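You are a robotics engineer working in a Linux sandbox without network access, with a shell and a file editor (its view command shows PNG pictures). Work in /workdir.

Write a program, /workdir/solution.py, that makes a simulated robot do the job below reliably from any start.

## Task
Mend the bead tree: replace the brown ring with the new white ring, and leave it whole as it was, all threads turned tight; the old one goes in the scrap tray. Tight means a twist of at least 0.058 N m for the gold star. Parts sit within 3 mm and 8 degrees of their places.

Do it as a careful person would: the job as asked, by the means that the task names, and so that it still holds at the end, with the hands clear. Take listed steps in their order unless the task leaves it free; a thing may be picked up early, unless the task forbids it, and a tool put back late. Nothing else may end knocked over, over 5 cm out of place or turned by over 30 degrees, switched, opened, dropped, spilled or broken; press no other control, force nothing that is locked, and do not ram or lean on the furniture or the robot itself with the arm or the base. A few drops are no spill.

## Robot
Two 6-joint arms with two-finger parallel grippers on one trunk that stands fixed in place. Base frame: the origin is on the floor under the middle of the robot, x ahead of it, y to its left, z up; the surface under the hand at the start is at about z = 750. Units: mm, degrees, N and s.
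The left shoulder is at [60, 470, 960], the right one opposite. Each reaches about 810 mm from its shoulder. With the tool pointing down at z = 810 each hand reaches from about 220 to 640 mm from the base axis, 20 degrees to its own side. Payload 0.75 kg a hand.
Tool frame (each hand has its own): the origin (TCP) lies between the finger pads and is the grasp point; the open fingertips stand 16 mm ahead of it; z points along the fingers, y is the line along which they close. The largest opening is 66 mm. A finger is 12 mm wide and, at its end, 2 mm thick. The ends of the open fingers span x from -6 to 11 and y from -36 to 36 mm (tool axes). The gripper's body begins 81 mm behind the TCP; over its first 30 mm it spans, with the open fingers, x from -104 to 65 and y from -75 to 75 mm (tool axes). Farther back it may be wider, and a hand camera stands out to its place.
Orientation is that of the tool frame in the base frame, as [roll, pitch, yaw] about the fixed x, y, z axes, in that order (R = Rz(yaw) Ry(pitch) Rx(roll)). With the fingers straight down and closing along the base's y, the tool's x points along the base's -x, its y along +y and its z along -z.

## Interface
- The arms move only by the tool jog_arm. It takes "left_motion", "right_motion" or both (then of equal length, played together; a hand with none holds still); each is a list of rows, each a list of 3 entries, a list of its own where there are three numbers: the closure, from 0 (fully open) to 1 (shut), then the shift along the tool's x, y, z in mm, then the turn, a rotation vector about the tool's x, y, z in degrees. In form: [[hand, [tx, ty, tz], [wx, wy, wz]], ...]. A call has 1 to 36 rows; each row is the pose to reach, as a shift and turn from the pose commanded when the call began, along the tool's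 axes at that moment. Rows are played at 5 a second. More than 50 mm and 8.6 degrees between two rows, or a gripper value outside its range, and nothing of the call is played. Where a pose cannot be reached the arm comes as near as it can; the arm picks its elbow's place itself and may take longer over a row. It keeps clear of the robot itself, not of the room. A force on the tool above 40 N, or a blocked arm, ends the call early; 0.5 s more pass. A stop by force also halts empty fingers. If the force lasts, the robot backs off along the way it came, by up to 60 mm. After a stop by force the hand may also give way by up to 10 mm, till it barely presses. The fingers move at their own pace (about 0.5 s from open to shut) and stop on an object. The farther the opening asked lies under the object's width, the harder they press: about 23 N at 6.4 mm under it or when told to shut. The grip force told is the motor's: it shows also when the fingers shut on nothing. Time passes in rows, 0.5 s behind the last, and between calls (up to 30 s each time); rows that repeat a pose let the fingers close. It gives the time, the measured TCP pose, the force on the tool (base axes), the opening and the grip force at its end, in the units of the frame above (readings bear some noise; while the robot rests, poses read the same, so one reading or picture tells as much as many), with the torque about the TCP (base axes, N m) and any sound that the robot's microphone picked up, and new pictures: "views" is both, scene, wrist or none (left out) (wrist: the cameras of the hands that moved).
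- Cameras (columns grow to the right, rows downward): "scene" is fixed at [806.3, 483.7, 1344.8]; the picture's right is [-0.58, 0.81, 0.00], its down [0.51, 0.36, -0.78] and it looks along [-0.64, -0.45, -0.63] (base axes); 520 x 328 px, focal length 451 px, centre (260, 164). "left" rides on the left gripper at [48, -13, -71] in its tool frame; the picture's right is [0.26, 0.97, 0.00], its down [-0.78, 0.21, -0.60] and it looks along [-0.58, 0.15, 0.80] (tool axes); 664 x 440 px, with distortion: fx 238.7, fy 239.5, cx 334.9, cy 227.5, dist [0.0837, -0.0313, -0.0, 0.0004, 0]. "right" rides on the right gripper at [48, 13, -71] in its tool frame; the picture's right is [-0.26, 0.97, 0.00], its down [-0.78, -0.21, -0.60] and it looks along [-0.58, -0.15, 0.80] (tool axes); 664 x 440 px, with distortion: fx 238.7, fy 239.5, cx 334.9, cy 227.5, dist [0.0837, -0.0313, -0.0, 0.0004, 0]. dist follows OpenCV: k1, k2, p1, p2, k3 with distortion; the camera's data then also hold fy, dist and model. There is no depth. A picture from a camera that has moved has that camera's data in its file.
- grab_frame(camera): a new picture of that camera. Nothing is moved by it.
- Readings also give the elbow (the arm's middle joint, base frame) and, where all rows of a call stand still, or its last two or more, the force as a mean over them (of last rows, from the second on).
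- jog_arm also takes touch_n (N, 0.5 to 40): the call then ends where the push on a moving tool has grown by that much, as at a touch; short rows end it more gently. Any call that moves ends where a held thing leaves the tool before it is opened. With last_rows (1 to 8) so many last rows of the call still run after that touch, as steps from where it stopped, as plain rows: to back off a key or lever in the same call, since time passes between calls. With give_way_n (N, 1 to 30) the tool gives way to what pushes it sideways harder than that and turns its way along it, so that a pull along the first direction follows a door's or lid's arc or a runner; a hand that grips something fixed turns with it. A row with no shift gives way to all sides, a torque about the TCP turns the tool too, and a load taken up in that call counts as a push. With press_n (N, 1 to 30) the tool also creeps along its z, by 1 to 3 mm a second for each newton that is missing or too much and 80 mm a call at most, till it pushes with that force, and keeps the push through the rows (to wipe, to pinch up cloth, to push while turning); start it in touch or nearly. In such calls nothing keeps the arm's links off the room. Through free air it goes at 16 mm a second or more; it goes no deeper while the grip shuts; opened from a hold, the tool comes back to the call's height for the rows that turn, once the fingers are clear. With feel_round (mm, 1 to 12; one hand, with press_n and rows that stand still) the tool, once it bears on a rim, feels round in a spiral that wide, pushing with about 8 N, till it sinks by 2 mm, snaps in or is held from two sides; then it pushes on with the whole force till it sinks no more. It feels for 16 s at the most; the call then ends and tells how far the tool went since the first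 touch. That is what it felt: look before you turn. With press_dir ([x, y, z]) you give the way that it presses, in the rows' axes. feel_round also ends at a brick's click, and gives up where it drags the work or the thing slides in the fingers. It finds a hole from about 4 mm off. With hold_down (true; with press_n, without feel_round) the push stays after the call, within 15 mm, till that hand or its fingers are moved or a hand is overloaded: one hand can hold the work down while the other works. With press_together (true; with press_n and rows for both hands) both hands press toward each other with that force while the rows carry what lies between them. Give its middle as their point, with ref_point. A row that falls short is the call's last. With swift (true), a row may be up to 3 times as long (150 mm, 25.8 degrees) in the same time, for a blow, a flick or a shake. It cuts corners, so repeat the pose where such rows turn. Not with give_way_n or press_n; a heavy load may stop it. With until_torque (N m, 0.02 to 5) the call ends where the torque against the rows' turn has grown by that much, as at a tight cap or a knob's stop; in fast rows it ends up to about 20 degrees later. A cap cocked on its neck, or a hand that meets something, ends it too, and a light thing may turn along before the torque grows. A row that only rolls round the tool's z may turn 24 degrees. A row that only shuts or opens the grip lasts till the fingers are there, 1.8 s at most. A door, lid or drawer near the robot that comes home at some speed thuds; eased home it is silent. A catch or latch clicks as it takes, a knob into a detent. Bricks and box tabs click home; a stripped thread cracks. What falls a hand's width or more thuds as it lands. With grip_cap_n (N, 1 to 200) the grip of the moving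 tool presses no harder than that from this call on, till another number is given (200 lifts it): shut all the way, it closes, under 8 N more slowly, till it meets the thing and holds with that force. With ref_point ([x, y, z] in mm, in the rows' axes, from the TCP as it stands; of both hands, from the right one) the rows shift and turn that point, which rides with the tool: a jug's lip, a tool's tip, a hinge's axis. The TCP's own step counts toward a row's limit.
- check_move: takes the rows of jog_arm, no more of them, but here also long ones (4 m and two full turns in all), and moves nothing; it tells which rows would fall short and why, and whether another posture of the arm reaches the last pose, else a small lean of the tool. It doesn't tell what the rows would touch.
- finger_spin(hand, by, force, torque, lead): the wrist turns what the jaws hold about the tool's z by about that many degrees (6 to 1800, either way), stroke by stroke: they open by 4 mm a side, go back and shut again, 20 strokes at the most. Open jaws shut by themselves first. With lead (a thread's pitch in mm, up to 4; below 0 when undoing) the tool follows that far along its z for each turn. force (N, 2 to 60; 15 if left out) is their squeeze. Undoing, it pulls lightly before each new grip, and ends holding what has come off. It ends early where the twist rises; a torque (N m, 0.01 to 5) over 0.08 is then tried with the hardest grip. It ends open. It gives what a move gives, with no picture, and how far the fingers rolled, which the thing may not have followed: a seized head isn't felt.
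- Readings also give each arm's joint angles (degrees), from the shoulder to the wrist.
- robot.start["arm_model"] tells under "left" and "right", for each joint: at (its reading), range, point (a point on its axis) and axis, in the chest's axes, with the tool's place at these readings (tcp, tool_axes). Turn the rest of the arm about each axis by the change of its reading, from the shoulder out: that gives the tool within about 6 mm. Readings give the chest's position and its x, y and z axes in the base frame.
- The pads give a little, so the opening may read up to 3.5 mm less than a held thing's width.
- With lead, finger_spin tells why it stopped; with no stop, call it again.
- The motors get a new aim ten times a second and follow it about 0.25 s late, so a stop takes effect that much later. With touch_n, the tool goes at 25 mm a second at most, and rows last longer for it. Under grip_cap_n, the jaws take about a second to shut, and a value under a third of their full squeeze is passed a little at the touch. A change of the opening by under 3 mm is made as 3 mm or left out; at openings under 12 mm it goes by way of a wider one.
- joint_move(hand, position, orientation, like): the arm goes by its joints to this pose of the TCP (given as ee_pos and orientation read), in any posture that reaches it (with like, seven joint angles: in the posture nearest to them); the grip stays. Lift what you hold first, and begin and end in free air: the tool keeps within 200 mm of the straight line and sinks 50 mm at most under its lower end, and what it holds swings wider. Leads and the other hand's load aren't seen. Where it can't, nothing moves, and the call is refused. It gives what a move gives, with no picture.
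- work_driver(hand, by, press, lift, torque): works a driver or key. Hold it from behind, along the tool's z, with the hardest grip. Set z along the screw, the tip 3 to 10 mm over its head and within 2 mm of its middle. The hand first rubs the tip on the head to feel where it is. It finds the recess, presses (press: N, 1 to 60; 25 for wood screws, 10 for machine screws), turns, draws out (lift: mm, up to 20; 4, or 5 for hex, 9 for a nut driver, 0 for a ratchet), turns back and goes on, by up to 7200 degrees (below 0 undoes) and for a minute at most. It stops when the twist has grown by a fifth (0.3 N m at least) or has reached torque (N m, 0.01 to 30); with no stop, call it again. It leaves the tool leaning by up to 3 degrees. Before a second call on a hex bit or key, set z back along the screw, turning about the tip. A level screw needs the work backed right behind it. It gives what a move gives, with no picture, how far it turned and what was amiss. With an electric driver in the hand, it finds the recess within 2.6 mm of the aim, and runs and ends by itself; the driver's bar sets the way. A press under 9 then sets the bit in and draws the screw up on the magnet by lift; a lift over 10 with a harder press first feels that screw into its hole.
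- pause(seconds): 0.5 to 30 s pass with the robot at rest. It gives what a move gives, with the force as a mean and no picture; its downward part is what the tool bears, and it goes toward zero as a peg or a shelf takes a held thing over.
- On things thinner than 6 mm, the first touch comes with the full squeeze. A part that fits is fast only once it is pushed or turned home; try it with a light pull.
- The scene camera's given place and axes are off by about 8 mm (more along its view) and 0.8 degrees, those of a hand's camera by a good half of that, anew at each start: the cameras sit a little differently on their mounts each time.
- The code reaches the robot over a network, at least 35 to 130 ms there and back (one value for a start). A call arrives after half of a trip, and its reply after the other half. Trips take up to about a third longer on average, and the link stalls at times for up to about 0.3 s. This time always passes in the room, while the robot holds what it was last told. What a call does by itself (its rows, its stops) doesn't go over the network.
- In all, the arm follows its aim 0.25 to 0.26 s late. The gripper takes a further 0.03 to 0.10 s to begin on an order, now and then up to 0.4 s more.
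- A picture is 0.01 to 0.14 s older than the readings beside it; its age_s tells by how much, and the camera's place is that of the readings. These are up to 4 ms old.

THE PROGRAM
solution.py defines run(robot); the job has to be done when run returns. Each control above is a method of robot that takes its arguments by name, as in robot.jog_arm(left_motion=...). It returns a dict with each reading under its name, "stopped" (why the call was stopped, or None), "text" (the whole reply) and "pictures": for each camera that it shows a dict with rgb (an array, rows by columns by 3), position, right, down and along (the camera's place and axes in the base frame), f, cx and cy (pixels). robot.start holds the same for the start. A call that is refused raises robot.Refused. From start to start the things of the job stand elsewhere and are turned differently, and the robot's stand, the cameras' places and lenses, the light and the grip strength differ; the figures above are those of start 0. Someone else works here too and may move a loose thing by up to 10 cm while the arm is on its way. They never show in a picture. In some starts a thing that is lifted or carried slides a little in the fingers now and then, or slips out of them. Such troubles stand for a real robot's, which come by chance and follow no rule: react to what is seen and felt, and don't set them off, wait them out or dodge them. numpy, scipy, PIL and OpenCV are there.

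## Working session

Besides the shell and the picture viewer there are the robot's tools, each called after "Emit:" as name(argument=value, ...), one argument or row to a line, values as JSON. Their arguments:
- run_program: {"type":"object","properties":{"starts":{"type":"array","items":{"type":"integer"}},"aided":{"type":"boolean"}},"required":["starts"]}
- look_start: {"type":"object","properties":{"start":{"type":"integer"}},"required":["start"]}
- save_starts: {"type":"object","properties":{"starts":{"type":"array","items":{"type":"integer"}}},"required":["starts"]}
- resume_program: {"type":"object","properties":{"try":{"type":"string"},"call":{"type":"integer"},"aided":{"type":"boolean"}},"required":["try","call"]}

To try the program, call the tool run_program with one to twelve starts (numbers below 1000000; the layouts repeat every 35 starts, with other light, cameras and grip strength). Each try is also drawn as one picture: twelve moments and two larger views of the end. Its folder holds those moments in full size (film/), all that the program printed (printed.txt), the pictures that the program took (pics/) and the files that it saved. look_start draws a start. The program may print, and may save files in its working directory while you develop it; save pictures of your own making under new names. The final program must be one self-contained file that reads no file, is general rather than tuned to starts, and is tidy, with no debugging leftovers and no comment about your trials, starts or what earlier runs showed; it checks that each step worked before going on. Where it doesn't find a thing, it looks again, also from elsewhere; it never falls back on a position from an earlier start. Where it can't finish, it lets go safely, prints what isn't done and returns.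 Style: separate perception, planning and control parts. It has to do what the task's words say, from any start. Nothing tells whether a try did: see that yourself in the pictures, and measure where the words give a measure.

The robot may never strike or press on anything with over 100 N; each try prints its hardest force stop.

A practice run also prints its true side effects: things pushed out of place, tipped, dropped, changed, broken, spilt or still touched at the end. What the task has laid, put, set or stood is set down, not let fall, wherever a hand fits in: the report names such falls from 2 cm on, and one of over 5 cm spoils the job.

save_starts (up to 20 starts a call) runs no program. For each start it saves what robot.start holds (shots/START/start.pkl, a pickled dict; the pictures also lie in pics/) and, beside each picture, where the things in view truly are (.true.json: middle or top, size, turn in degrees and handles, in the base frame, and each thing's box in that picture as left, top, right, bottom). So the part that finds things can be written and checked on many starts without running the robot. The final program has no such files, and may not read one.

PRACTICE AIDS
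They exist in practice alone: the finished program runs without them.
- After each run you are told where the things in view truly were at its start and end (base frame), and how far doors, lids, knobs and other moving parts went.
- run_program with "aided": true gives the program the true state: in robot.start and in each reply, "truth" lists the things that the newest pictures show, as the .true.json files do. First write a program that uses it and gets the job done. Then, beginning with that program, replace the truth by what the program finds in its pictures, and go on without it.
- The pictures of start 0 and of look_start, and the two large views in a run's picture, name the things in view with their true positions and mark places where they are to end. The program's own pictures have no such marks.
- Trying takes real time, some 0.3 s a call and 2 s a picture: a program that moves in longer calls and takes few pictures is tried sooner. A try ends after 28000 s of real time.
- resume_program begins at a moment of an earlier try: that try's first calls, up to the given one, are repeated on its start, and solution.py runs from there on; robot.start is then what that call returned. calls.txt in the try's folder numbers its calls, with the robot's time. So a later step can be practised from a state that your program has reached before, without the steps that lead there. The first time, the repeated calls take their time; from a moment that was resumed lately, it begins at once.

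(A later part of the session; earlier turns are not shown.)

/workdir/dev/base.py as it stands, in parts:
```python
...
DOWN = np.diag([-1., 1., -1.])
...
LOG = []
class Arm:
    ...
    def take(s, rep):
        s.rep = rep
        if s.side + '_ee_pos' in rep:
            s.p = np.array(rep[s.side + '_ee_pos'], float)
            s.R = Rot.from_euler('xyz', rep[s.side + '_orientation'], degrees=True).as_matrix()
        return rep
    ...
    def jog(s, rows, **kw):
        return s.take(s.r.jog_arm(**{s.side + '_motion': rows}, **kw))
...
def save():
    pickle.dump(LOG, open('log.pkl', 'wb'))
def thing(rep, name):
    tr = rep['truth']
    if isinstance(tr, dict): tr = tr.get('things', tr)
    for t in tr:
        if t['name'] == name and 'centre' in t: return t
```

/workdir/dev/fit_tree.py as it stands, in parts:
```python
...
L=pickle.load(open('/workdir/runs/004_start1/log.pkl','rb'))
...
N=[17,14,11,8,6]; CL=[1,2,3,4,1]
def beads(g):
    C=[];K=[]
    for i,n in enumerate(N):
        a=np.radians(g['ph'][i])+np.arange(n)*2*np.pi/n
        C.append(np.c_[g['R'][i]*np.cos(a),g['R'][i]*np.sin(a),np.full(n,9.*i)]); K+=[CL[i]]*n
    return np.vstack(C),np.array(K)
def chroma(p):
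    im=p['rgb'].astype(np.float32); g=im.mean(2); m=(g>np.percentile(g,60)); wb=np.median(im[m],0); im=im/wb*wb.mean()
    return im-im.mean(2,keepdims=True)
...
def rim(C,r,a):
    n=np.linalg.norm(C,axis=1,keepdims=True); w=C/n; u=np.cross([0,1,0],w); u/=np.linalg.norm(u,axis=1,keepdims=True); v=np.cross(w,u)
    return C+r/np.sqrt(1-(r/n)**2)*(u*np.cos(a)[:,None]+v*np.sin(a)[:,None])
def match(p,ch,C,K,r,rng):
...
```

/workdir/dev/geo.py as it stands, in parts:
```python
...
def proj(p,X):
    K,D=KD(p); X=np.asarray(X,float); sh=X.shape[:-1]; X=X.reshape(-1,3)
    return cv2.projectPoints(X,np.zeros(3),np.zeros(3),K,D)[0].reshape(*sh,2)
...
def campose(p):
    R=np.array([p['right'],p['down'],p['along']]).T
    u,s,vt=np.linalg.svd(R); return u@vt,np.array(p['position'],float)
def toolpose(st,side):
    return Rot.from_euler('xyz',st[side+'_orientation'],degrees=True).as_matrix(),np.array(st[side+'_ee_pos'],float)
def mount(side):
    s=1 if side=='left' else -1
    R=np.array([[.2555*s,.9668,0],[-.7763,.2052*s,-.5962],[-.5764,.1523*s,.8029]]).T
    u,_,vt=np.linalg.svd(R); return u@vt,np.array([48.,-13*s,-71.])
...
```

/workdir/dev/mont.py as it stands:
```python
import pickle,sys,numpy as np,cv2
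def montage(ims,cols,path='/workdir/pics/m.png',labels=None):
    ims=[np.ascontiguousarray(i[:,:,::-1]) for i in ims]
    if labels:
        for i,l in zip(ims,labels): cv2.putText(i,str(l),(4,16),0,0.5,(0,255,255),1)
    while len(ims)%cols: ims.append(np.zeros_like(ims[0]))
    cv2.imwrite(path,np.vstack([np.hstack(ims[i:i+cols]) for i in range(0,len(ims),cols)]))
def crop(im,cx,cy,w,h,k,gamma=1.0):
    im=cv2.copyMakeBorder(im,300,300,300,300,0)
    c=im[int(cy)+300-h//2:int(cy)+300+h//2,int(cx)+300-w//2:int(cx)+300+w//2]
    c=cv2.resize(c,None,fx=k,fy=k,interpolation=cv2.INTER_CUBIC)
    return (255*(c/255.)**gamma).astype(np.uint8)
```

View /workdir/pics/m.png

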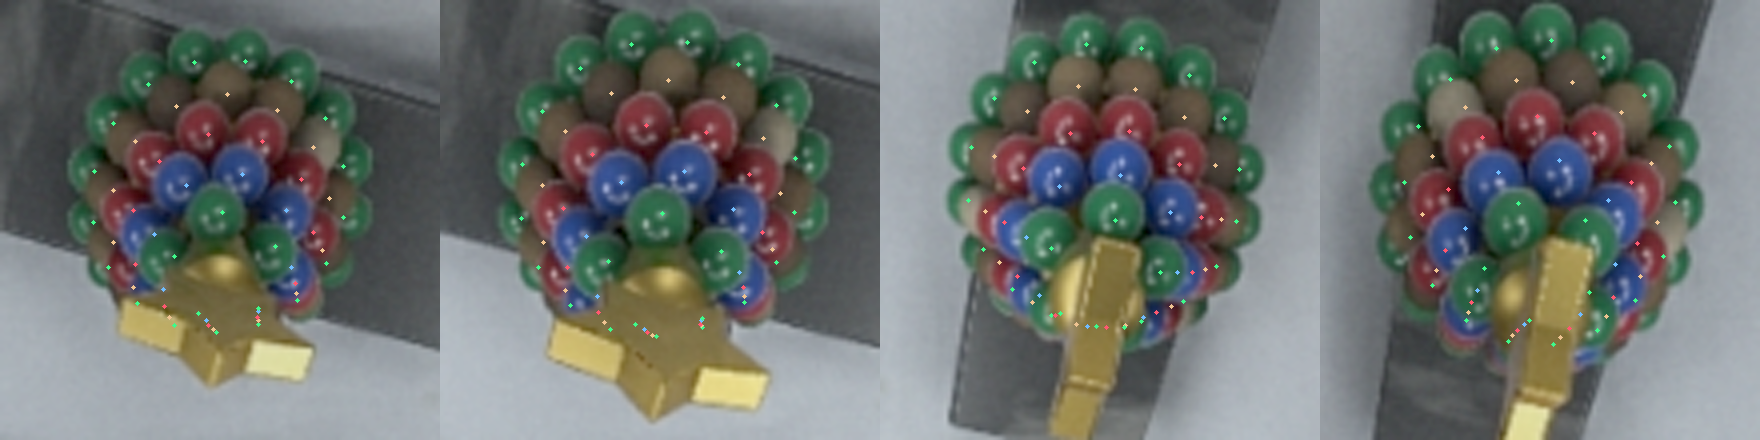

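```bash
cd /workdir; cat > dev/fit_tree3.py <<'E'
from fit_tree import *
import fit_tree as ft
views=L[9:]; chs=[cv2.GaussianBlur(chroma(l['pic']),(0,0),.6) for l in views]
poses,g,n=pickle.load(open('/workdir/dev/p1.pkl','rb')); ft.N[:]=n; g['ph'][:]=0
x=np.r_[g['R'][[0,2,3,4]],4.5,0,np.zeros(6*len(views))]
def un(x):
    G=dict(ph=g['ph'],R=np.r_[x[0],(x[0]+x[1])/2,x[1:4]]); C,K=beads(G)
    return C,K,x[4],x[5],[(Rot.from_rotvec(v[3:],degrees=True).as_matrix()@R,t+v[:3]) for (R,t),v in zip(poses,x[6:].reshape(-1,6))]
for rng in (4,3,2,2,1.5,1.5):
    C,K,r,b,P=un(x); M=[match(l['pic'],ch,C@R.T+t,K,r,rng) for l,ch,(R,t) in zip(views,chs,P)]
    def res(x):
        C,K,r,b,P=un(x)
        return np.concatenate([((proj(l['pic'],rim((C@R.T+t)[i],r,a))-u)*n).sum(1)+b for l,(R,t),(i,a,u,n) in zip(views,P,M)]+[[b*30]])
    s=least_squares(res,x,loss='cauchy',f_scale=.3,max_nfev=12); x=s.x; print(rng,len(s.fun),np.median(abs(s.fun)),x[:6])
C,K,r,b,P=un(x); Rm,tm=mount('left'); c=np.array([0.13,2.04,-0.8,0.11,0,0.01]); Rm=Rot.from_rotvec(c[3:],degrees=True).as_matrix()@Rm; tm=tm+c[:3]
Rw=Rot.from_euler('z',-90,degrees=True).as_matrix(); T=np.array([390,70,788.5])
for l,(R,t) in zip(views,P):
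    Rc=Rw@R.T; pc=T-Rc@t; Rt=Rc@Rm.T; pt=pc-Rt@tm; R0,p0=toolpose(l['state'],'left'); Rc0,pc0=campose(l['pic'])
    print(l['tag'].ljust(12),'tcp err',pt-p0,'rot err',Rot.from_matrix(Rt@R0.T).as_rotvec(degrees=True),'cam err',pc-pc0,l['state']['left_joint angles'])
E
cd dev; time python3 fit_tree3.py
```

```text
4 2039 0.19850190468690032 [24.58 16.67 12.62  8.98  4.06  0.  ]
3 2361 0.16060793782752955 [25.07 17.04 12.97  9.23  4.23  0.  ]
2 2314 0.16334086256794528 [24.92 16.92 12.87  9.16  4.2   0.  ]
2 2314 0.1572606211641858 [24.93 16.92 12.87  9.16  4.2   0.  ]
1.5 2303 0.1578027476544192 [24.9  16.9  12.86  9.14  4.2   0.  ]
1.5 2297 0.15318284090748369 [24.93 16.93 12.88  9.16  4.2   0.  ]
tree40_940   tcp err [-0.63 -5.16  5.38] rot err [-1.69 -2.22 -0.74] cam err [-4.06  0.54  4.62] [47.3, 42.3, 0.0, 47.5, 0.0, 89.8, 47.0]
tree0_910    tcp err [-1.56 -5.66  4.68] rot err [-1.77 -2.07 -0.74] cam err [-4.76  0.16  3.91] [50.5, 35.8, 0.0, 65.7, 0.1, 78.5, 50.6]
tree30_900   tcp err [-0.71 -5.39  4.43] rot err [-1.62 -2.09 -0.54] cam err [-4.49 -0.45  3.69] [48.3, 41.2, 0.0, 57.6, 0.1, 81.2, 47.8]
tree0_890    tcp err [-1.5  -5.95  4.31] rot err [-1.7  -2.07 -0.67] cam err [-4.98 -0.17  3.68] [50.4, 36.8, 0.0, 67.6, 0.0, 75.3, 50.4]
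tree-30_890  tcp err [-2.79 -5.9   4.61] rot err [-1.74 -2.15 -0.78] cam err [-6.25 -0.14  3.85] [53.1, 32.9, 0.0, 74.3, 0.0, 72.7, 52.9]
yaw45        tcp err [-1.76 -5.17  4.64] rot err [-1.07 -1.76 -0.63] cam err [-6.43 -1.    5.75] [50.4, 36.7, 0.0, 66.7, 0.2, 76.6, 95.7]
yaw90        tcp err [-2.18 -5.36  4.81] rot err [-0.71 -1.11 -0.76] cam err [-6.61 -3.52  6.57] [50.4, 37.2, 0.0, 66.6, 0.2, 76.4, 140.5]
yaw-45       tcp err [-1.94 -5.74  4.18] rot err [-2.48 -1.84 -0.72] cam err [-3.37  0.15  2.64] [50.4, 37.1, 0.0, 67.0, 0.1, 76.5, 5.4]
yaw-90       tcp err [-2.63 -6.01  5.11] rot err [-2.81 -1.27 -0.75] cam err [-2.36 -1.04  3.19] [50.4, 36.6, 0.0, 66.8, -0.1, 76.6, -39.8]
real	0m4.114s
user	0m7.432s
sys	0m0.060s
```

```bash
cd /workdir; cat > dev/kin.py <<'E'
class Kin:
    def __init__(s, start, side):
        m = start['arm_model'][side]; k = [0, 1, 3, 4, 5, 6]
        s.at = np.array(m['at'])[k]; s.pt = np.array(m['point'])[k]; s.ax = np.array(m['axis'])[k]
        s.ax /= np.linalg.norm(s.ax, axis=1, keepdims=True)
        s.pt = s.pt + start['chest position']; s.tcp = np.array(m['tcp']) + start['chest position']
        s.R0 = Rot.from_matrix(np.array(m['tool_axes']).T).as_matrix()
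    def fk(s, q):
        R = np.eye(3); t = np.zeros(3); A = []; P = []
        for a, p, d in zip(s.ax, s.pt, q - s.at):
            A.append(R @ a); P.append(R @ p + t)
            r = Rot.from_rotvec(a * d, degrees=True).as_matrix(); t = t + R @ (p - r @ p); R = R @ r
        p = R @ s.tcp + t; A = np.array(A)
        J = np.vstack([np.cross(A, p - np.array(P)).T * np.pi / 180, A.T])
        return p, R @ s.R0, J
    def ik(s, p, R, q):
        q = np.array(q, float)
        for _ in range(30):
            p0, R0, J = s.fk(q); e = np.r_[p - p0, Rot.from_matrix(R @ R0.T).as_rotvec(degrees=True)]
            if abs(e).max() < 1e-4: break
            d = np.linalg.solve(J.T @ J + 1e-4 * np.eye(6), J.T @ e); q += d * min(1, 20 / abs(d).max())
        return q
E
cat > dev/e2.py <<'E'
def run(robot):
    a = Arm(robot, 'left'); kin = Kin(robot.start, 'left')
    T = np.array(thing(robot.start, 'gold star')['centre'])
    J6 = [0, 1, 3, 4, 5, 6]
    cmd = [a.p.copy(), DOWN.copy()]
    def send(p, R, n=1, hold=0):
        t = cmd[1].T @ (p - cmd[0]); w = Rot.from_matrix(cmd[1].T @ R).as_rotvec(degrees=True)
        n = int(max(n, np.ceil(np.linalg.norm(t) / 25), np.ceil(np.linalg.norm(w) / 7)))
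        rows = [[0., (t * i / n).tolist(), (w * i / n).tolist()] for i in range(1, n + 1)]
        a.jog(rows + [rows[-1]] * hold); cmd[:] = [p, R]
        LOG.append(dict(cmd=(p, R), rep={k: v for k, v in a.rep.items() if k != 'pictures'}))
    rng = np.random.default_rng(0)
    for P in ([T[0], T[1], 900], [T[0] - 80, T[1] + 170, 800]):
        send(np.array([P[0], P[1], 920.]), DOWN)
        send(np.array(P, float), DOWN)
        q0 = kin.ik(np.array(P, float), DOWN, np.array(a.rep['left_joint angles'])[J6])
        q = q0.copy()
        sg = np.array([1, -1, 1, 1, -1, 1.]) * [1, .7, 1, 1.3, 1.3, 1.3]
        for u in list(np.arange(0, 1.6, .15)) + list(np.arange(1.5, -1.6, -.15)) + list(np.arange(-1.5, .1, .3)):
            send(*kin.fk(q0 + u * sg)[:2])
        for i in range(30):
            send(*kin.fk(q0 + rng.uniform(-1.3, 1.3, 6))[:2], n=1 + i % 3, hold=(i // 3) % 2 * 3)
        a.take(robot.pause(seconds=3)); LOG.append(dict(cmd=tuple(cmd), rep={k: v for k, v in a.rep.items() if k != 'pictures'}))
        send(np.array([P[0], P[1], 920.]), DOWN)
    LOG.append({k: v for k, v in robot.start.items() if k != 'pictures'})
    save()
E
cat dev/base.py dev/kin.py dev/e2.py > solution.py
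```

```text
(no output)
```

Emit:
run_program(
  starts=[1,11],
  aided=true,
)

```text
start 1: the program ran to its end; ended at 150 s after 144 calls; force stops 0; side effects: none; picture: runs/005_start1/film.png
truly, at the start (base frame, mm): large green bead ring middle [390.0, 70.0, 788.0], turned -90.0 degrees; white ring middle [250.0, 236.0, 754.0], turned 118.0 degrees; red bead ring middle [390.0, 70.0, 806.0], turned -90.0 degrees; blue bead ring middle [390.0, 70.0, 815.0], turned -90.0 degrees; small green bead ring middle [390.0, 70.0, 824.0], turned -90.0 degrees; gold star middle [390.0, 70.0, 845.0], turned -90.0 degrees; brown ring middle [390.0, 70.0, 797.0], turned -90.0 degrees; scrap tray top [310.0, -80.0, 754.0], turned -90.0 degrees; tare key middle [494.0, 309.0, 768.0], slid to -0.0 (shut 0.0, open 2.0); scrap tray middle [310.0, -80.0, 760.0], turned -90.0 degrees; black marble plinth middle [390.0, 70.0, 793.0], turned -90.0 degrees; steel weighing cup middle [560.0, 225.0, 770.0], turned -90.0 degrees; bead sorting dish middle [520.0, 120.0, 763.0], turned -90.0 degrees; gram scale middle [548.0, 350.0, 761.0], turned -90.0 degrees; bead spoon middle [485.0, -20.0, 757.0], turned -85.0 degrees; big-eye needle middle [634.0, -67.0, 860.0], turned -120.0 degrees
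truly, at the end (base frame, mm): large green bead ring middle [390.0, 70.0, 788.0], turned -90.0 degrees; white ring middle [250.0, 236.0, 754.0], turned 118.0 degrees; red bead ring middle [390.0, 70.0, 806.0], turned -90.0 degrees; blue bead ring middle [390.0, 70.0, 815.0], turned -90.0 degrees; small green bead ring middle [390.0, 70.0, 824.0], turned -90.0 degrees; gold star middle [390.0, 70.0, 845.0], turned -90.0 degrees; brown ring middle [390.0, 70.0, 797.0], turned -90.0 degrees; scrap tray top [310.0, -80.0, 754.0], turned -90.0 degrees; black marble plinth middle [390.0, 70.0, 793.0], turned -90.0 degrees; tare key middle [494.0, 309.0, 768.0], slid to -0.0 (shut 0.0, open 2.0); bead sorting dish middle [520.0, 120.0, 763.0], turned -90.0 degrees; steel weighing cup middle [560.0, 225.0, 770.0], turned -90.0 degrees; gram scale middle [548.0, 350.0, 761.0], turned -90.0 degrees; scrap tray middle [310.0, -80.0, 760.0], turned -90.0 degrees; bead spoon middle [485.0, -20.0, 757.0], turned -85.0 degrees; display board middle [500.0, 550.0, 750.0], turned -86.0 degrees
truly, parts that move: tare key slides from 0 (shut) to 2 (open) mm: -0 at the start, -0 to -0 on the way, -0 at the end

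start 11: the program ran to its end; ended at 160 s after 144 calls; force stops 0; side effects: none; picture: runs/005_start11/film.png
truly, at the start (base frame, mm): large green bead ring middle [540.0, 120.0, 788.0], turned -90.0 degrees; white ring middle [484.0, 328.0, 754.0], turned 60.0 degrees; red bead ring middle [540.0, 120.0, 806.0], turned -90.0 degrees; blue bead ring middle [540.0, 120.0, 815.0], turned -90.0 degrees; small green bead ring middle [540.0, 120.0, 824.0], turned -90.0 degrees; gold star middle [540.0, 120.0, 845.0], turned -90.0 degrees; brown ring middle [540.0, 120.0, 797.0], turned -90.0 degrees; scrap tray top [460.0, -30.0, 754.0], turned -90.0 degrees; scrap tray middle [460.0, -30.0, 760.0], turned -90.0 degrees; black marble plinth middle [540.0, 120.0, 793.0], turned -90.0 degrees; bead spoon middle [635.0, 30.0, 757.0], turned -85.0 degrees; zip bag with fine gold chain middle [689.0, -208.0, 751.0], turned -90.0 degrees
truly, at the end (base frame, mm): large green bead ring middle [540.0, 120.0, 788.0], turned -90.0 degrees; white ring middle [484.0, 328.0, 754.0], turned 60.0 degrees; red bead ring middle [540.0, 120.0, 806.0], turned -90.0 degrees; blue bead ring middle [540.0, 120.0, 815.0], turned -90.0 degrees; small green bead ring middle [540.0, 120.0, 824.0], turned -90.0 degrees; gold star middle [540.0, 120.0, 845.0], turned -90.0 degrees; brown ring middle [540.0, 120.0, 797.0], turned -90.0 degrees; scrap tray top [460.0, -30.0, 754.0], turned -90.0 degrees; black marble plinth middle [540.0, 120.0, 793.0], turned -90.0 degrees; tare key middle [644.0, 359.0, 768.0], slid to -0.0 (shut 0.0, open 2.0); scrap tray middle [460.0, -30.0, 760.0], turned -90.0 degrees; bead sorting dish middle [670.0, 170.0, 763.0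], turned -90.0 degrees; steel weighing cup middle [710.0, 275.0, 770.0], turned -90.0 degrees; gram scale middle [698.0, 400.0, 761.0], turned -90.0 degrees; bead spoon middle [635.0, 30.0, 757.0], turned -85.0 degrees; yellow polishing cloth middle [473.0, 658.0, 751.0], its own corners [[380.0, 747.0, 751.0], [384.0, 569.0, 752.0], [561.0, 572.0, 753.0], [557.0, 749.0, 751.0]], 100% lying open
truly, parts that move: tare key slides from 0 (shut) to 2 (open) mm: -0 at the start, -0 to -0 on the way, -0 at the end
```

```bash
cd /workdir; cat > dev/an_fric.py <<'E'
from geo import *
exec(open('kin.py').read())
J6=[0,1,3,4,5,6]
W,H=1500,170
can=np.full((H*6,W,3),255,np.uint8)
for n,run in enumerate(('005_start1','005_start11')):
    L=pickle.load(open(f'/workdir/runs/{run}/log.pkl','rb')); kin=Kin(L[-1],'left'); L=L[:-1]
    qj=np.array([np.array(l['rep']['left_joint angles'])[J6] for l in L])
    qc=np.array([kin.ik(*l['cmd'],q) for l,q in zip(L,qj)])
    qr=np.array([kin.ik(*toolpose(l['rep'],'left')[::-1],q) for l,q in zip(L,qj)])
    pe=np.array([kin.fk(q)[0]-l['rep']['left_ee_pos'] for l,q in zip(L,qj)])
    print('fk(q)-read',pe[3:70].mean(0),pe[3:70].std(0),pe[75:-1].mean(0),'qr-qj',(qr-qj)[3:70].mean(0),(qr-qj)[3:70].std(0),(qr-qj)[75:-1].mean(0))
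    print(qj[5],qj[80])
    h=len(L)//2
    for m,sl in enumerate((slice(2,h-1),slice(h+2,2*h-1))):
        for j in range(6):
            c=qc[sl,j]; r=qj[sl,j]; z=c[0]; x0=(2*n+m)*375
            for a,col in ((c,(255,0,0)),(r,(0,0,255))):
                P=np.c_[x0+5+np.arange(len(a))*5.2,j*H+H/2-(a-z)*36].astype(np.int32); cv2.polylines(can,[P],False,col,1,cv2.LINE_AA)
        e=(qc-qj)[sl]; print('max',e.max(0),'min',e.min(0))
cv2.imwrite('/workdir/pics/m.png',can)
E
cd dev; python3 an_fric.py
```

```text
fk(q)-read [-0.01  0.14 -0.09] [0.26 0.23 0.29] [-0.04  0.1  -0.08] qr-qj [ 0.01  0.01 -0.04  0.01  0.02  0.01] [0.03 0.04 0.06 0.04 0.06 0.05] [ 0.01 -0.   -0.02 -0.01  0.02  0.02]
[50.7 36.6 66.2  0.3 78.  50.6] [ 43.2  16.4 122.9   0.9  40.9  43.3]
max [ 0.47  0.08  1.    0.49 -0.58  0.62] min [-0.53 -1.88 -0.49 -0.31 -1.68 -0.6 ]
max [ 0.51  1.09  0.71  0.6  -0.94  0.53] min [-0.66 -0.56 -0.73 -0.43 -2.   -0.62]
fk(q)-read [-0.1  -0.22  0.02] [0.27 0.26 0.35] [-0.08 -0.2   0.02] qr-qj [-0.02 -0.01  0.03  0.   -0.01 -0.04] [0.03 0.07 0.12 0.04 0.09 0.04] [-0.03  0.01 -0.01 -0.    0.02 -0.03]
[37.  52.3 38.1  0.5 91.8 36.9] [ 25.2  27.  102.2   0.9  51.1  25.6]
max [-0.03  7.93 -9.02  0.39  4.81  0.11] min [ -1.18   4.1  -13.42  -0.38   2.15  -1.28]
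max [ 0.25  4.04 -3.02  0.38 -0.05  0.56] min [-0.92  2.28 -4.87 -0.51 -1.1  -0.76]
```

View /workdir/pics/m.png

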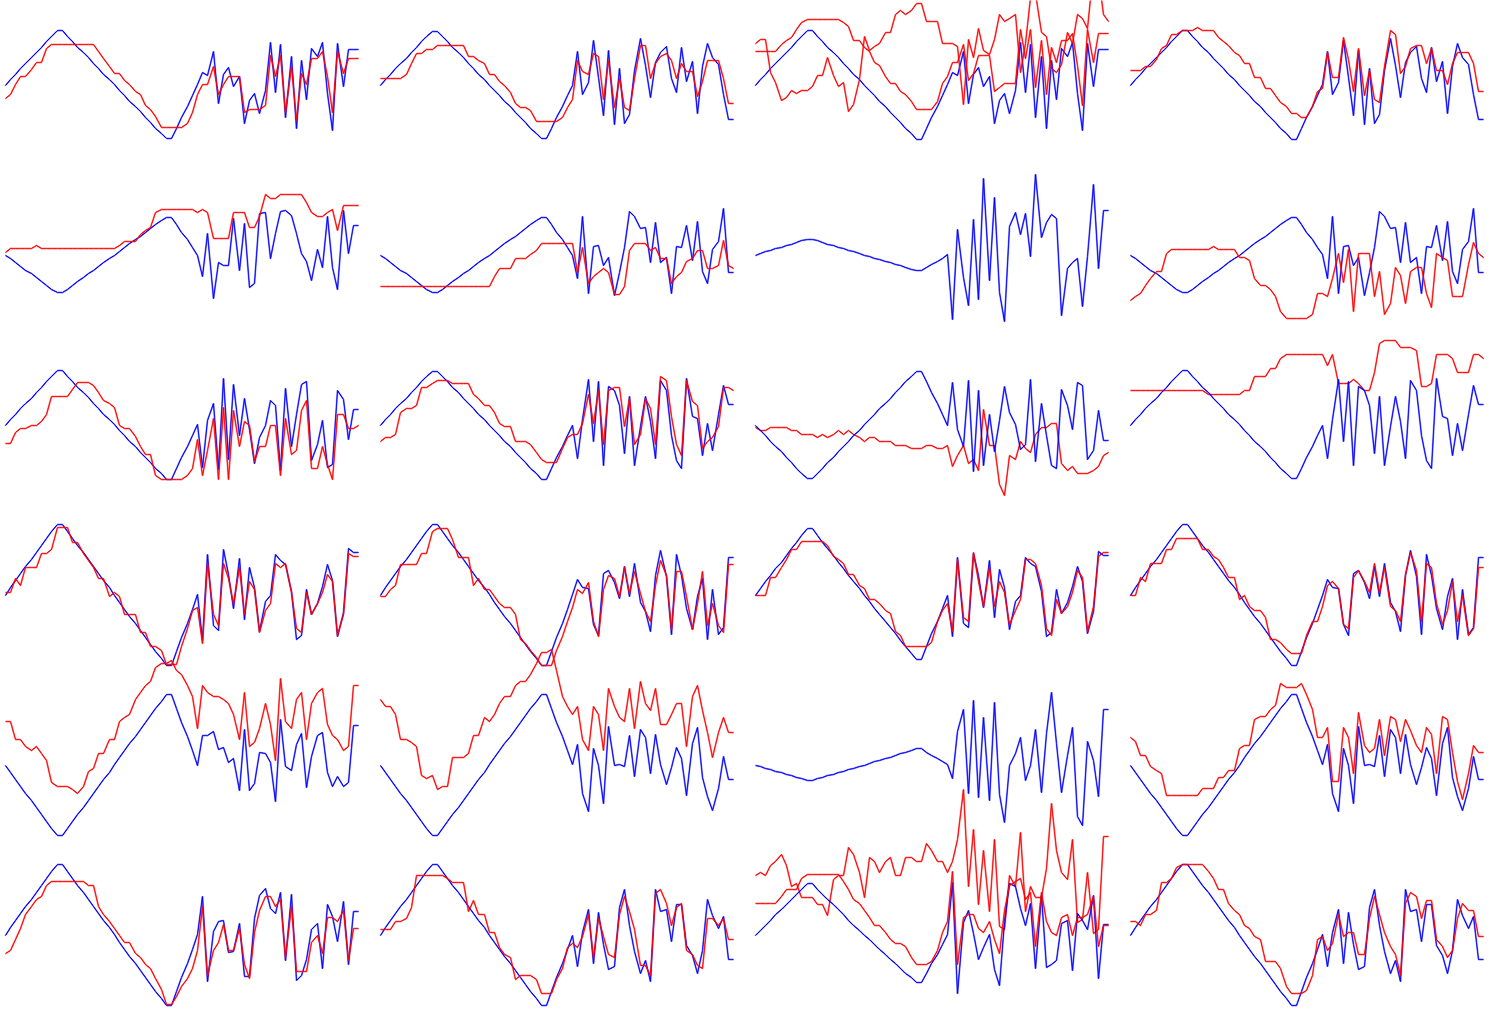

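```bash
cd /workdir; cat > dev/an_fric2.py <<'E'
from geo import *
exec(open('kin.py').read())
J6=[0,1,3,4,5,6]; DOWN=np.diag([-1.,1,-1])
L=pickle.load(open(f'/workdir/runs/005_start1/log.pkl','rb')); st=L[-1]; kin=Kin(st,'left'); L=L[:-1]
R0,p0=toolpose(st,'left'); E=R0@DOWN.T
qj=np.array([np.array(l['rep']['left_joint angles'])[J6] for l in L])
qc=np.array([kin.ik(p0+E@(l['cmd'][0]-p0),E@l['cmd'][1],q) for l,q in zip(L,qj)])
qr=np.array([kin.ik(*toolpose(l['rep'],'left')[::-1],q) for l,q in zip(L,qj)])
tau=np.array([kin.fk(q)[2].T@np.r_[np.array(l['rep']['left_ft_force'])*180/np.pi/1000,l['rep']['left_wrist_torque']] for l,q in zip(L,qj)])
h=len(L)//2
for sl in (slice(2,h-1),slice(h+2,2*h-1)):
    e=(qc-qr)[sl]; print('max',e.max(0),'min',e.min(0))
    for j in range(6):
        k=np.polyfit(e[:,j],tau[sl,j],1); print(j,'tau/deg',k,'res',np.std(np.polyval(k,e[:,j])-tau[sl,j]).round(3))
for i in list(range(0,72)): print(i,qc[i]-qc[1],qr[i]-qc[1],qc[i]-qr[i],tau[i])
E
cd dev; python3 an_fric2.py
```

```text
max [0.48 0.33 1.14 0.72 0.28 0.43] min [-0.51 -1.65 -0.44 -0.04 -0.87 -0.79]
0 tau/deg [-0.76  0.  ] res 0.268
1 tau/deg [-0.26 -0.1 ] res 1.2
2 tau/deg [-3.93  1.65] res 1.829
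3 tau/deg [-0.73  0.24] res 0.18
4 tau/deg [1.06 0.35] res 1.756
5 tau/deg [-0.33 -0.04] res 0.067
max [0.49 0.76 0.99 0.8  0.25 0.44] min [-0.61 -0.8  -0.52 -0.41 -0.86 -0.81]
0 tau/deg [-0.64 -0.05] res 0.208
1 tau/deg [-1.08  0.35] res 0.729
2 tau/deg [-3.99  1.05] res 1.07
3 tau/deg [-0.57  0.13] res 0.197
4 tau/deg [0.8  0.33] res 0.943
5 tau/deg [-0.28 -0.07] res 0.112
0 [-0.01 -0.83 -2.43 -0.    3.26  0.01] [-0.36 -1.08 -2.03 -0.18  3.63 -0.42] [ 0.35  0.25 -0.4   0.18 -0.36  0.43] [-0.04  1.24  3.98 -0.17  2.96 -0.14]
1 [0. 0. 0. 0. 0. 0.] [-0.34 -0.24 -0.6  -0.26  0.51 -0.38] [ 0.34  0.24  0.6   0.26 -0.51  0.38] [-0.34 -1.66 -1.13 -0.25 -0.1  -0.15]
2 [-0. -0.  0.  0. -0. -0.] [-0.32 -0.17 -0.58 -0.26  0.43 -0.36] [ 0.32  0.17  0.58  0.26 -0.43  0.36] [-0.04 -2.05 -0.95 -0.17  0.27 -0.15]
3 [ 0.15 -0.11  0.15  0.2  -0.19  0.2 ] [-0.29 -0.09 -0.48 -0.24  0.38 -0.24] [ 0.44 -0.02  0.63  0.44 -0.57  0.43] [ 0.33 -0.35  1.39 -0.02  1.28 -0.18]
4 [ 0.3  -0.21  0.3   0.4  -0.39  0.39] [-0.03  0.02 -0.32  0.18 -0.07  0.04] [ 0.33 -0.23  0.62  0.21 -0.31  0.36] [-0.3  -0.81 -0.71 -0.17 -0.19 -0.13]
5 [ 0.45 -0.32  0.44  0.59 -0.58  0.59] [ 0.22  0.01 -0.28  0.04 -0.09  0.31] [ 0.23 -0.33  0.73  0.55 -0.49  0.28] [-0.56 -0.81 -0.38 -0.22  0.03 -0.15]
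6 [ 0.6  -0.42  0.59  0.79 -0.77  0.79] [ 0.24  0.   -0.21  0.55 -0.28  0.73] [ 0.36 -0.42  0.8   0.25 -0.49  0.06] [-0.84 -1.36 -1.74 -0.45 -0.74 -0.14]
7 [ 0.75 -0.53  0.74  0.99 -0.97  0.98] [ 0.4  -0.05 -0.12  0.55 -0.32  0.88] [ 0.35 -0.48  0.87  0.44 -0.65  0.1 ] [-0.54 -1.33 -2.2  -0.34 -1.18 -0.15]
8 [ 0.9  -0.63  0.89  1.19 -1.16  1.18] [ 0.58  0.01 -0.16  0.55 -0.34  1.07] [ 0.32 -0.64  1.05  0.64 -0.82  0.11] [ 0.05 -0.44  0.08 -0.12  0.24 -0.15]
9 [ 1.05 -0.74  1.04  1.38 -1.35  1.38] [ 0.63  0.02 -0.09  0.98 -0.48  1.22] [ 0.42 -0.76  1.12  0.4  -0.87  0.16] [-0.38 -1.36 -2.35 -0.27 -1.29 -0.18]
10 [ 1.2  -0.84  1.19  1.58 -1.54  1.57] [ 0.97 -0.05  0.19  0.99 -0.68  1.45] [ 0.23 -0.79  1.    0.59 -0.86  0.12] [-0.4  -0.81 -2.04 -0.26 -1.26 -0.16]
11 [ 1.35 -0.95  1.33  1.78 -1.74  1.77] [ 1.15  0.02  0.55  1.06 -1.2   1.62] [ 0.19 -0.97  0.78  0.72 -0.54  0.15] [-0.74 -0.75 -3.05 -0.44 -2.14 -0.18]
12 [ 1.5  -1.05  1.48  1.98 -1.93  1.97] [ 1.15 -0.05  0.71  1.55 -1.42  1.7 ] [ 0.35 -1.    0.77  0.42 -0.51  0.27] [-0.55 -0.88 -3.24 -0.27 -2.24 -0.05]
13 [ 1.5  -1.05  1.48  1.98 -1.93  1.97] [ 1.13 -0.03  0.68  1.63 -1.35  1.67] [ 0.36 -1.02  0.81  0.34 -0.58  0.3 ] [-0.26 -1.01 -2.99 -0.16 -1.97 -0.07]
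14 [ 1.35 -0.95  1.33  1.78 -1.74  1.77] [ 1.13 -0.03  0.68  1.63 -1.35  1.67] [ 0.21 -0.91  0.66  0.15 -0.39  0.1 ] [-0.1   0.15 -1.33 -0.05 -1.19  0.06]
15 [ 1.2  -0.84  1.19  1.58 -1.54  1.57] [ 1.18  0.    0.74  1.2  -1.39  1.71] [ 0.02 -0.85  0.45  0.38 -0.15 -0.13] [-0.18 -0.98 -3.2   0.02 -2.16 -0.02]
16 [ 1.05 -0.74  1.04  1.38 -1.35  1.38] [ 1.15 -0.15  1.19  1.28 -1.63  1.65] [-0.1  -0.59 -0.15  0.1   0.28 -0.27] [ 0.06 -0.76 -3.39  0.15 -2.42  0.02]
17 [ 0.9  -0.63  0.89  1.19 -1.16  1.18] [ 1.21 -0.04  1.04  0.87 -1.39  1.71] [-0.32 -0.59 -0.15  0.32  0.23 -0.53] [ 0.28  0.75  0.2   0.13 -0.28  0.08]
18 [ 0.75 -0.53  0.74  0.99 -0.97  0.98] [ 1.12 -0.16  1.18  0.76 -1.12  1.54] [-0.38 -0.37 -0.44  0.23  0.15 -0.56] [0.3  0.79 1.45 0.27 0.8  0.09]
19 [ 0.6  -0.42  0.59  0.79 -0.77  0.79] [ 1.11 -0.05  0.96  0.57 -0.76  1.58] [-0.51 -0.37 -0.36  0.23 -0.01 -0.79] [0.4  2.07 3.02 0.25 1.49 0.11]
20 [ 0.45 -0.32  0.44  0.59 -0.58  0.59] [ 0.89 -0.1   0.75  0.26 -0.46  0.92] [-0.44 -0.21 -0.3   0.33 -0.12 -0.33] [0.36 2.   3.29 0.25 1.73 0.13]
21 [ 0.3  -0.21  0.3   0.4  -0.39  0.39] [ 0.7  -0.08  0.59  0.24 -0.46  0.75] [-0.4  -0.13 -0.29  0.16  0.08 -0.35] [0.1  1.56 3.37 0.18 2.05 0.16]
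22 [ 0.15 -0.11  0.15  0.2  -0.19  0.2 ] [ 0.52 -0.09  0.52 -0.25 -0.13  0.58] [-0.38 -0.02 -0.37  0.44 -0.07 -0.38] [0.94 1.1  3.24 0.47 2.14 0.08]
23 [-0.  0. -0.  0.  0. -0.] [ 0.35 -0.1   0.42 -0.19 -0.1   0.29] [-0.35  0.1  -0.42  0.19  0.1  -0.29] [0.43 1.45 3.07 0.2  1.9  0.12]
24 [-0.15  0.11 -0.15 -0.2   0.19 -0.2 ] [ 0.28  0.07 -0.08 -0.32  0.4   0.15] [-0.43  0.04 -0.07  0.13 -0.21 -0.35] [0.15 1.13 3.96 0.19 2.77 0.1 ]
25 [-0.3   0.21 -0.3  -0.4   0.39 -0.39] [ 0.09  0.1  -0.16 -0.76  0.48 -0.05] [-0.39  0.11 -0.14  0.37 -0.1  -0.35] [0.57 0.53 2.67 0.36 2.   0.08]
26 [-0.45  0.32 -0.44 -0.59  0.58 -0.59] [-0.01  0.07 -0.17 -0.83  0.6  -0.04] [-0.44  0.24 -0.28  0.23 -0.02 -0.55] [0.12 0.47 2.2  0.23 1.56 0.18]
27 [-0.6   0.42 -0.59 -0.79  0.77 -0.79] [-0.23  0.2  -0.54 -0.81  1.12 -0.37] [-0.37  0.22 -0.05  0.02 -0.35 -0.42] [0.28 1.18 3.81 0.25 2.63 0.14]
28 [-0.75  0.53 -0.74 -0.99  0.97 -0.98] [-0.33  0.38 -0.75 -1.25  1.18 -0.48] [-0.42  0.15  0.    0.26 -0.21 -0.51] [-0.    0.92  3.86  0.2   2.8   0.13]
29 [-0.9   0.63 -0.89 -1.19  1.16 -1.18] [-0.54  0.5  -0.89 -1.23  1.48 -0.7 ] [-0.35  0.13  0.01  0.05 -0.33 -0.48] [0.04 1.21 4.1  0.15 2.88 0.17]
30 [-1.05  0.74 -1.04 -1.38  1.35 -1.38] [-0.68  0.51 -0.89 -1.67  1.5  -0.84] [-0.37  0.22 -0.15  0.29 -0.14 -0.54] [0.31 1.04 3.84 0.27 2.71 0.13]
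31 [-1.2   0.84 -1.19 -1.58  1.54 -1.57] [-0.92  0.94 -1.52 -1.66  1.98 -1.1 ] [-0.28 -0.09  0.33  0.08 -0.43 -0.48] [0.28 0.78 3.78 0.31 2.81 0.15]
32 [-1.35  0.95 -1.33 -1.78  1.74 -1.77] [-1.11  1.02 -1.61 -1.74  2.05 -1.38] [-0.23 -0.07  0.27 -0.04 -0.31 -0.39] [0.66 0.6  3.09 0.49 2.4  0.18]
33 [-1.5   1.05 -1.48 -1.98  1.93 -1.97] [-1.18  1.02 -1.64 -2.19  2.1  -1.75] [-0.32  0.03  0.15  0.21 -0.17 -0.21] [0.23 0.16 1.86 0.3  1.57 0.2 ]
34 [-1.5   1.05 -1.48 -1.98  1.93 -1.97] [-1.17  1.01 -1.62 -2.26  2.16 -1.73] [-0.33  0.04  0.14  0.28 -0.23 -0.24] [0.28 0.77 2.78 0.22 1.95 0.14]
35 [-1.2   0.84 -1.19 -1.58  1.54 -1.57] [-1.19  1.04 -1.7  -2.13  1.92 -1.67] [-0.   -0.2   0.51  0.55 -0.38  0.1 ] [ 0.03 -1.05 -0.97 -0.15 -0.23 -0.17]
36 [-0.9   0.63 -0.89 -1.19  1.16 -1.18] [-1.15  1.06 -1.65 -1.75  1.77 -1.21] [ 0.25 -0.43  0.76  0.57 -0.62  0.03] [-0.54 -0.67 -0.32 -0.38  0.15 -0.16]
37 [-0.6   0.42 -0.59 -0.79  0.77 -0.79] [-1.03  1.   -1.45 -1.19  1.32 -1.  ] [ 0.44 -0.58  0.86  0.4  -0.55  0.21] [-0.01 -1.32 -1.9  -0.13 -0.91 -0.15]
38 [-0.3   0.21 -0.3  -0.4   0.39 -0.39] [-0.78  1.   -1.26 -0.75  1.1  -0.73] [ 0.48 -0.79  0.96  0.35 -0.72  0.34] [-0.12 -1.33 -2.66 -0.16 -1.59 -0.12]
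39 [-0. -0.  0.  0. -0. -0.] [-0.28  1.01 -0.56 -0.6   0.24 -0.26] [ 0.28 -1.01  0.56  0.6  -0.24  0.26] [ 0.05 -1.51 -4.11 -0.14 -2.73 -0.16]
40 [ 0.35 -0.56 -1.26 -1.25  0.84  1.05] [-0.01  1.09 -1.71 -1.55  1.56  0.9 ] [ 0.36 -1.65  0.45  0.31 -0.72  0.15] [-0.2   1.95  0.64 -0.05 -0.48 -0.13]
41 [ 0.28  0.58  0.15  1.13  0.81 -1.28] [ 0.03  0.93 -0.77  0.6   1.28 -1.02] [ 0.25 -0.35  0.92  0.53 -0.48 -0.26] [ 0.25 -1.2  -1.84  0.1  -0.96  0.13]
42 [ 0.92 -1.19  0.55 -0.82  0.97  0.09] [ 0.53  0.17  0.17 -0.82  1.08 -0.21] [ 0.39 -1.37  0.38 -0.   -0.11  0.3 ] [-0.3  -0.54 -4.14 -0.12 -3.21 -0.1 ]
43 [-0.52 -0.17 -1.27 -0.98  0.46  0.37] [-0.26  0.24 -1.58 -1.11  1.09 -0.03] [-0.26 -0.41  0.31  0.13 -0.63  0.4 ] [ 0.14  0.75  1.65  0.08  1.16 -0.13]
44 [ 0.3  -0.32  1.31  1.25  0.48  0.41] [0.01 0.24 0.4  0.62 1.01 0.45] [ 0.29 -0.56  0.91  0.63 -0.53 -0.05] [-0.24 -0.67 -1.2  -0.24 -0.68 -0.17]
45 [ 0.49 -0.27 -0.99  0.59  0.08 -0.49] [ 0.21  0.21 -1.56  0.16  0.84 -0.22] [ 0.28 -0.48  0.57  0.42 -0.76 -0.27] [-0.59  0.64  2.19 -0.18  1.66  0.01]
46 [-0.03  0.97  1.21 -0.37  0.15 -0.47] [ 0.19  0.96  0.19 -0.49  0.67 -0.23] [-0.22  0.01  1.02  0.12 -0.52 -0.24] [ 0.6  -2.19 -1.48  0.31 -0.16  0.13]
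47 [ 0.24 -0.41 -0.31  1.02 -0.69  0.33] [ 0.2   0.94 -0.68  0.53 -0.1   0.28] [ 0.05 -1.35  0.37  0.49 -0.59  0.06] [-0.33  2.27  1.8  -0.29  0.37 -0.15]
48 [-1.08  0.83  0.81 -0.7   0.95 -1.15] [-0.75  0.92  0.   -0.78  1.2  -0.61] [-0.33 -0.08  0.81  0.08 -0.26 -0.54] [-0.12 -1.5  -1.47  0.1  -0.62  0.13]
49 [-0.43 -0.88 -0.18  0.76 -0.67 -1.15] [-0.71  0.53 -0.05  0.14 -0.34 -1.04] [ 0.28 -1.41 -0.13  0.63 -0.33 -0.11] [ 0.22  1.99  0.24 -0.04 -0.71 -0.14]
50 [-0.25 -0.74 -1.14  0.21 -0.49  0.45] [-0.68  0.55 -1.09 -0.15 -0.23  0.15] [ 0.43 -1.29 -0.05  0.35 -0.26  0.3 ] [-0.15  2.24  1.38 -0.04  0.05 -0.11]
51 [-0.78  1.13 -0.3  -1.04  0.3   1.1 ] [-0.68  0.8  -0.61 -1.27  0.07  0.8 ] [-0.09  0.33  0.31  0.23  0.23  0.3 ] [ 0.29 -1.75 -1.19  0.11 -0.23 -0.1 ]
52 [-0.15  1.15  0.07 -0.2   0.28  1.29] [-0.59  1.42 -0.71 -0.66  0.93  1.23] [ 0.44 -0.26  0.78  0.46 -0.65  0.06] [-0.55 -0.43  1.4  -0.34  1.49 -0.07]
53 [ 1.17 -0.12  0.68  0.02  0.07  0.74] [ 0.81  1.36 -0.07 -0.52  0.32  1.2 ] [ 0.36 -1.48  0.75  0.53 -0.25 -0.46] [-0.55  0.   -3.65 -0.2  -3.2   0.09]
54 [-0.22  0.58  0.6   1.12 -1.02  0.61] [ 0.17  1.39 -0.08  0.68 -0.68  0.9 ] [-0.39 -0.8   0.67  0.44 -0.34 -0.29] [ 0.42 -0.9  -2.49  0.15 -1.64  0.06]
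55 [ 1.11  1.2  -1.22  0.96  1.23  1.2 ] [ 0.86  1.38 -1.44  0.49  1.56  1.14] [ 0.26 -0.18  0.21  0.47 -0.33  0.06] [-0.16  1.41  3.88 -0.22  2.6  -0.15]
56 [-0.9   1.18  1.11  0.81 -0.09 -0.68] [-0.74  1.46  0.1   0.68  0.45 -0.53] [-0.17 -0.27  1.01  0.14 -0.54 -0.15] [ 0.31 -1.5  -1.03  0.2  -0.07  0.11]
57 [ 0.79  1.08 -0.56  0.12 -0.17  1.12] [ 0.51  1.41 -0.88 -0.19  0.2   0.94] [ 0.28 -0.33  0.32  0.31 -0.38  0.18] [-0.14  0.13  0.49 -0.12  0.44 -0.11]
58 [-1.19  0.59  0.34 -1.25  0.55 -1.27] [-0.97  1.47 -0.8  -1.26  1.06 -0.82] [-0.22 -0.88  1.14  0.01 -0.51 -0.45] [ 0.08 -0.95 -1.94  0.22 -1.29  0.17]
59 [ 0.67  0.01  1.15 -1.12  0.87 -1.15] [ 0.35  1.38  0.36 -1.25  1.19 -0.93] [ 0.32 -1.37  0.79  0.13 -0.32 -0.22] [ 0.16 -0.25 -3.81  0.14 -3.23  0.11]
60 [-0.4  -0.19  1.23  0.15 -0.63 -0.67] [ 0.02  1.21  0.61 -0.25 -0.16 -0.95] [-0.43 -1.4   0.63  0.41 -0.47  0.28] [ 0.44  0.37 -3.4   0.09 -3.01 -0.05]
61 [ 1.   -0.68 -1.04 -0.53  0.25  0.13] [ 0.75  0.93 -1.35 -0.75  0.98 -0.1 ] [ 0.25 -1.61  0.31  0.22 -0.73  0.23] [-0.44  2.3   0.91 -0.25 -0.33 -0.13]
62 [ 0.8   0.16 -0.55 -0.21  0.83  0.32] [ 0.75  0.9  -1.34 -0.51  1.2   0.14] [ 0.06 -0.74  0.78  0.29 -0.37  0.18] [ 0.01 -0.74 -1.76 -0.13 -1.25 -0.06]
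63 [ 1.19 -0.34  0.12  0.26  0.91 -0.92] [ 0.92  0.76 -0.59 -0.17  1.26 -0.37] [ 0.28 -1.1   0.72  0.44 -0.35 -0.56] [-0.42 -0.47 -3.36 -0.04 -2.79  0.14]
64 [-0.24  1.06 -1.16  0.83 -0.24  0.87] [ 0.22  0.9  -1.14  0.38  0.27  0.54] [-0.46  0.16 -0.02  0.45 -0.51  0.33] [ 0.29  0.86  3.71 -0.02  2.88 -0.1 ]
65 [-1.28 -0.32 -1.15  0.37 -0.57  0.54] [-0.83  1.06 -1.68  0.1   0.05  0.55] [-0.45 -1.37  0.54  0.28 -0.61 -0.01] [ 0.05  1.76 -0.24  0.09 -0.99  0.03]
66 [ 1.15 -0.97  0.92 -1.12 -0.3  -0.21] [ 0.95  0.42  0.21 -1.39 -0.08  0.56] [ 0.2  -1.39  0.71  0.27 -0.22 -0.77] [-0.44 -0.45 -4.1  -0.05 -3.38  0.15]
67 [-0.02  1.19  0.8  -0.5  -0.64  0.94] [ 0.27  1.23  0.1  -0.74 -0.26  0.83] [-0.3  -0.04  0.71  0.24 -0.39  0.11] [ 0.27 -0.57  0.86  0.12  0.93 -0.11]
68 [ 0.99  0.03 -0.41  1.3  -0.47 -0.81] [ 0.72  1.16 -0.21  0.86 -0.24 -0.48] [ 0.27 -1.13 -0.2   0.45 -0.23 -0.33] [-0.46  2.33  1.37 -0.16  0.1   0.14]
69 [0.99 0.78 0.49 1.2  1.08 0.66] [ 0.71  1.14 -0.14  0.84  1.33  0.38] [ 0.29 -0.36  0.64  0.37 -0.25  0.27] [ 0.05 -0.72 -1.2  -0.09 -0.76 -0.13]
70 [0.99 0.78 0.49 1.2  1.08 0.66] [ 0.73  1.19 -0.17  0.85  1.45  0.4 ] [ 0.26 -0.41  0.67  0.35 -0.37  0.26] [ 0.09 -0.57 -0.71 -0.07 -0.43 -0.1 ]
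71 [-0.01 -0.83 -2.43 -0.    3.26  0.01] [ 0.21  0.68 -2.23 -0.03  3.33  0.4 ] [-0.22 -1.51 -0.2   0.03 -0.07 -0.39] [ 0.13  2.37  1.    0.16 -0.41  0.07]
```

```bash
cd /workdir; cat > dev/e3.py <<'E'
def run(robot):
    a = Arm(robot, 'left'); kin = Kin(robot.start, 'left')
    T = np.array(thing(robot.start, 'gold star')['centre'])
    J6 = [0, 1, 3, 4, 5, 6]
    cmd = [a.p.copy(), a.R.copy()]
    def path(poses, tag=''):
        rows = [[0., (cmd[1].T @ (p - cmd[0])).tolist(), Rot.from_matrix(cmd[1].T @ R).as_rotvec(degrees=True).tolist()] for p, R in poses]
        a.jog(rows); cmd[:] = poses[-1]
        LOG.append(dict(tag=tag, cmd=tuple(cmd), rep={k: v for k, v in a.rep.items() if k != 'pictures'}))
    def line(p, n): return [(cmd[0] + (p - cmd[0]) * i / n, DOWN) for i in range(1, n + 1)]
    P = np.array([T[0] - 30, T[1] + 80, 850.])
    path(line(P + [0, 0, 60], 8)); path(line(P, 3))
    rad = P - [60, 470, P[2]]; rad /= np.linalg.norm(rad); tan = np.array([-rad[1], rad[0], 0])
    def out(tag): print(tag, 'rad %.1f tan %.1f z %.1f' % ((a.p - P) @ rad, (a.p - P) @ tan, a.p[2] - P[2]), a.rep['left_joint angles'])
    for n in (2, 6):
        for off in (0, 0, 0, .3, .6, .9, 1.2, .6):
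            Q = P + off * rad
            path([(Q + [0, 0, 25], DOWN)] * 3 + [(Q + [0, 0, 25 * (1 - i / n)], DOWN) for i in range(1, n + 1)]); out('n%d off %.1f' % (n, off))
    for i in range(12):
        path([(cmd[0] - [0, 0, 1.], DOWN)]); out('down')
    for i in range(20):
        path([(cmd[0] + .4 * tan, DOWN)]); out('tan')
    Q = cmd[0].copy()
    for off in (0, 0, 0, .3, .6, .9, 1.2, .6):
        path([(Q + (off - 12) * tan, DOWN)] * 3 + [(Q + (off - 12 * (1 - i / 3)) * tan, DOWN) for i in range(1, 4)]); out('tan off %.1f' % off)
E
cat dev/base.py dev/kin.py dev/e3.py > solution.py
```

```text
(no output)
```

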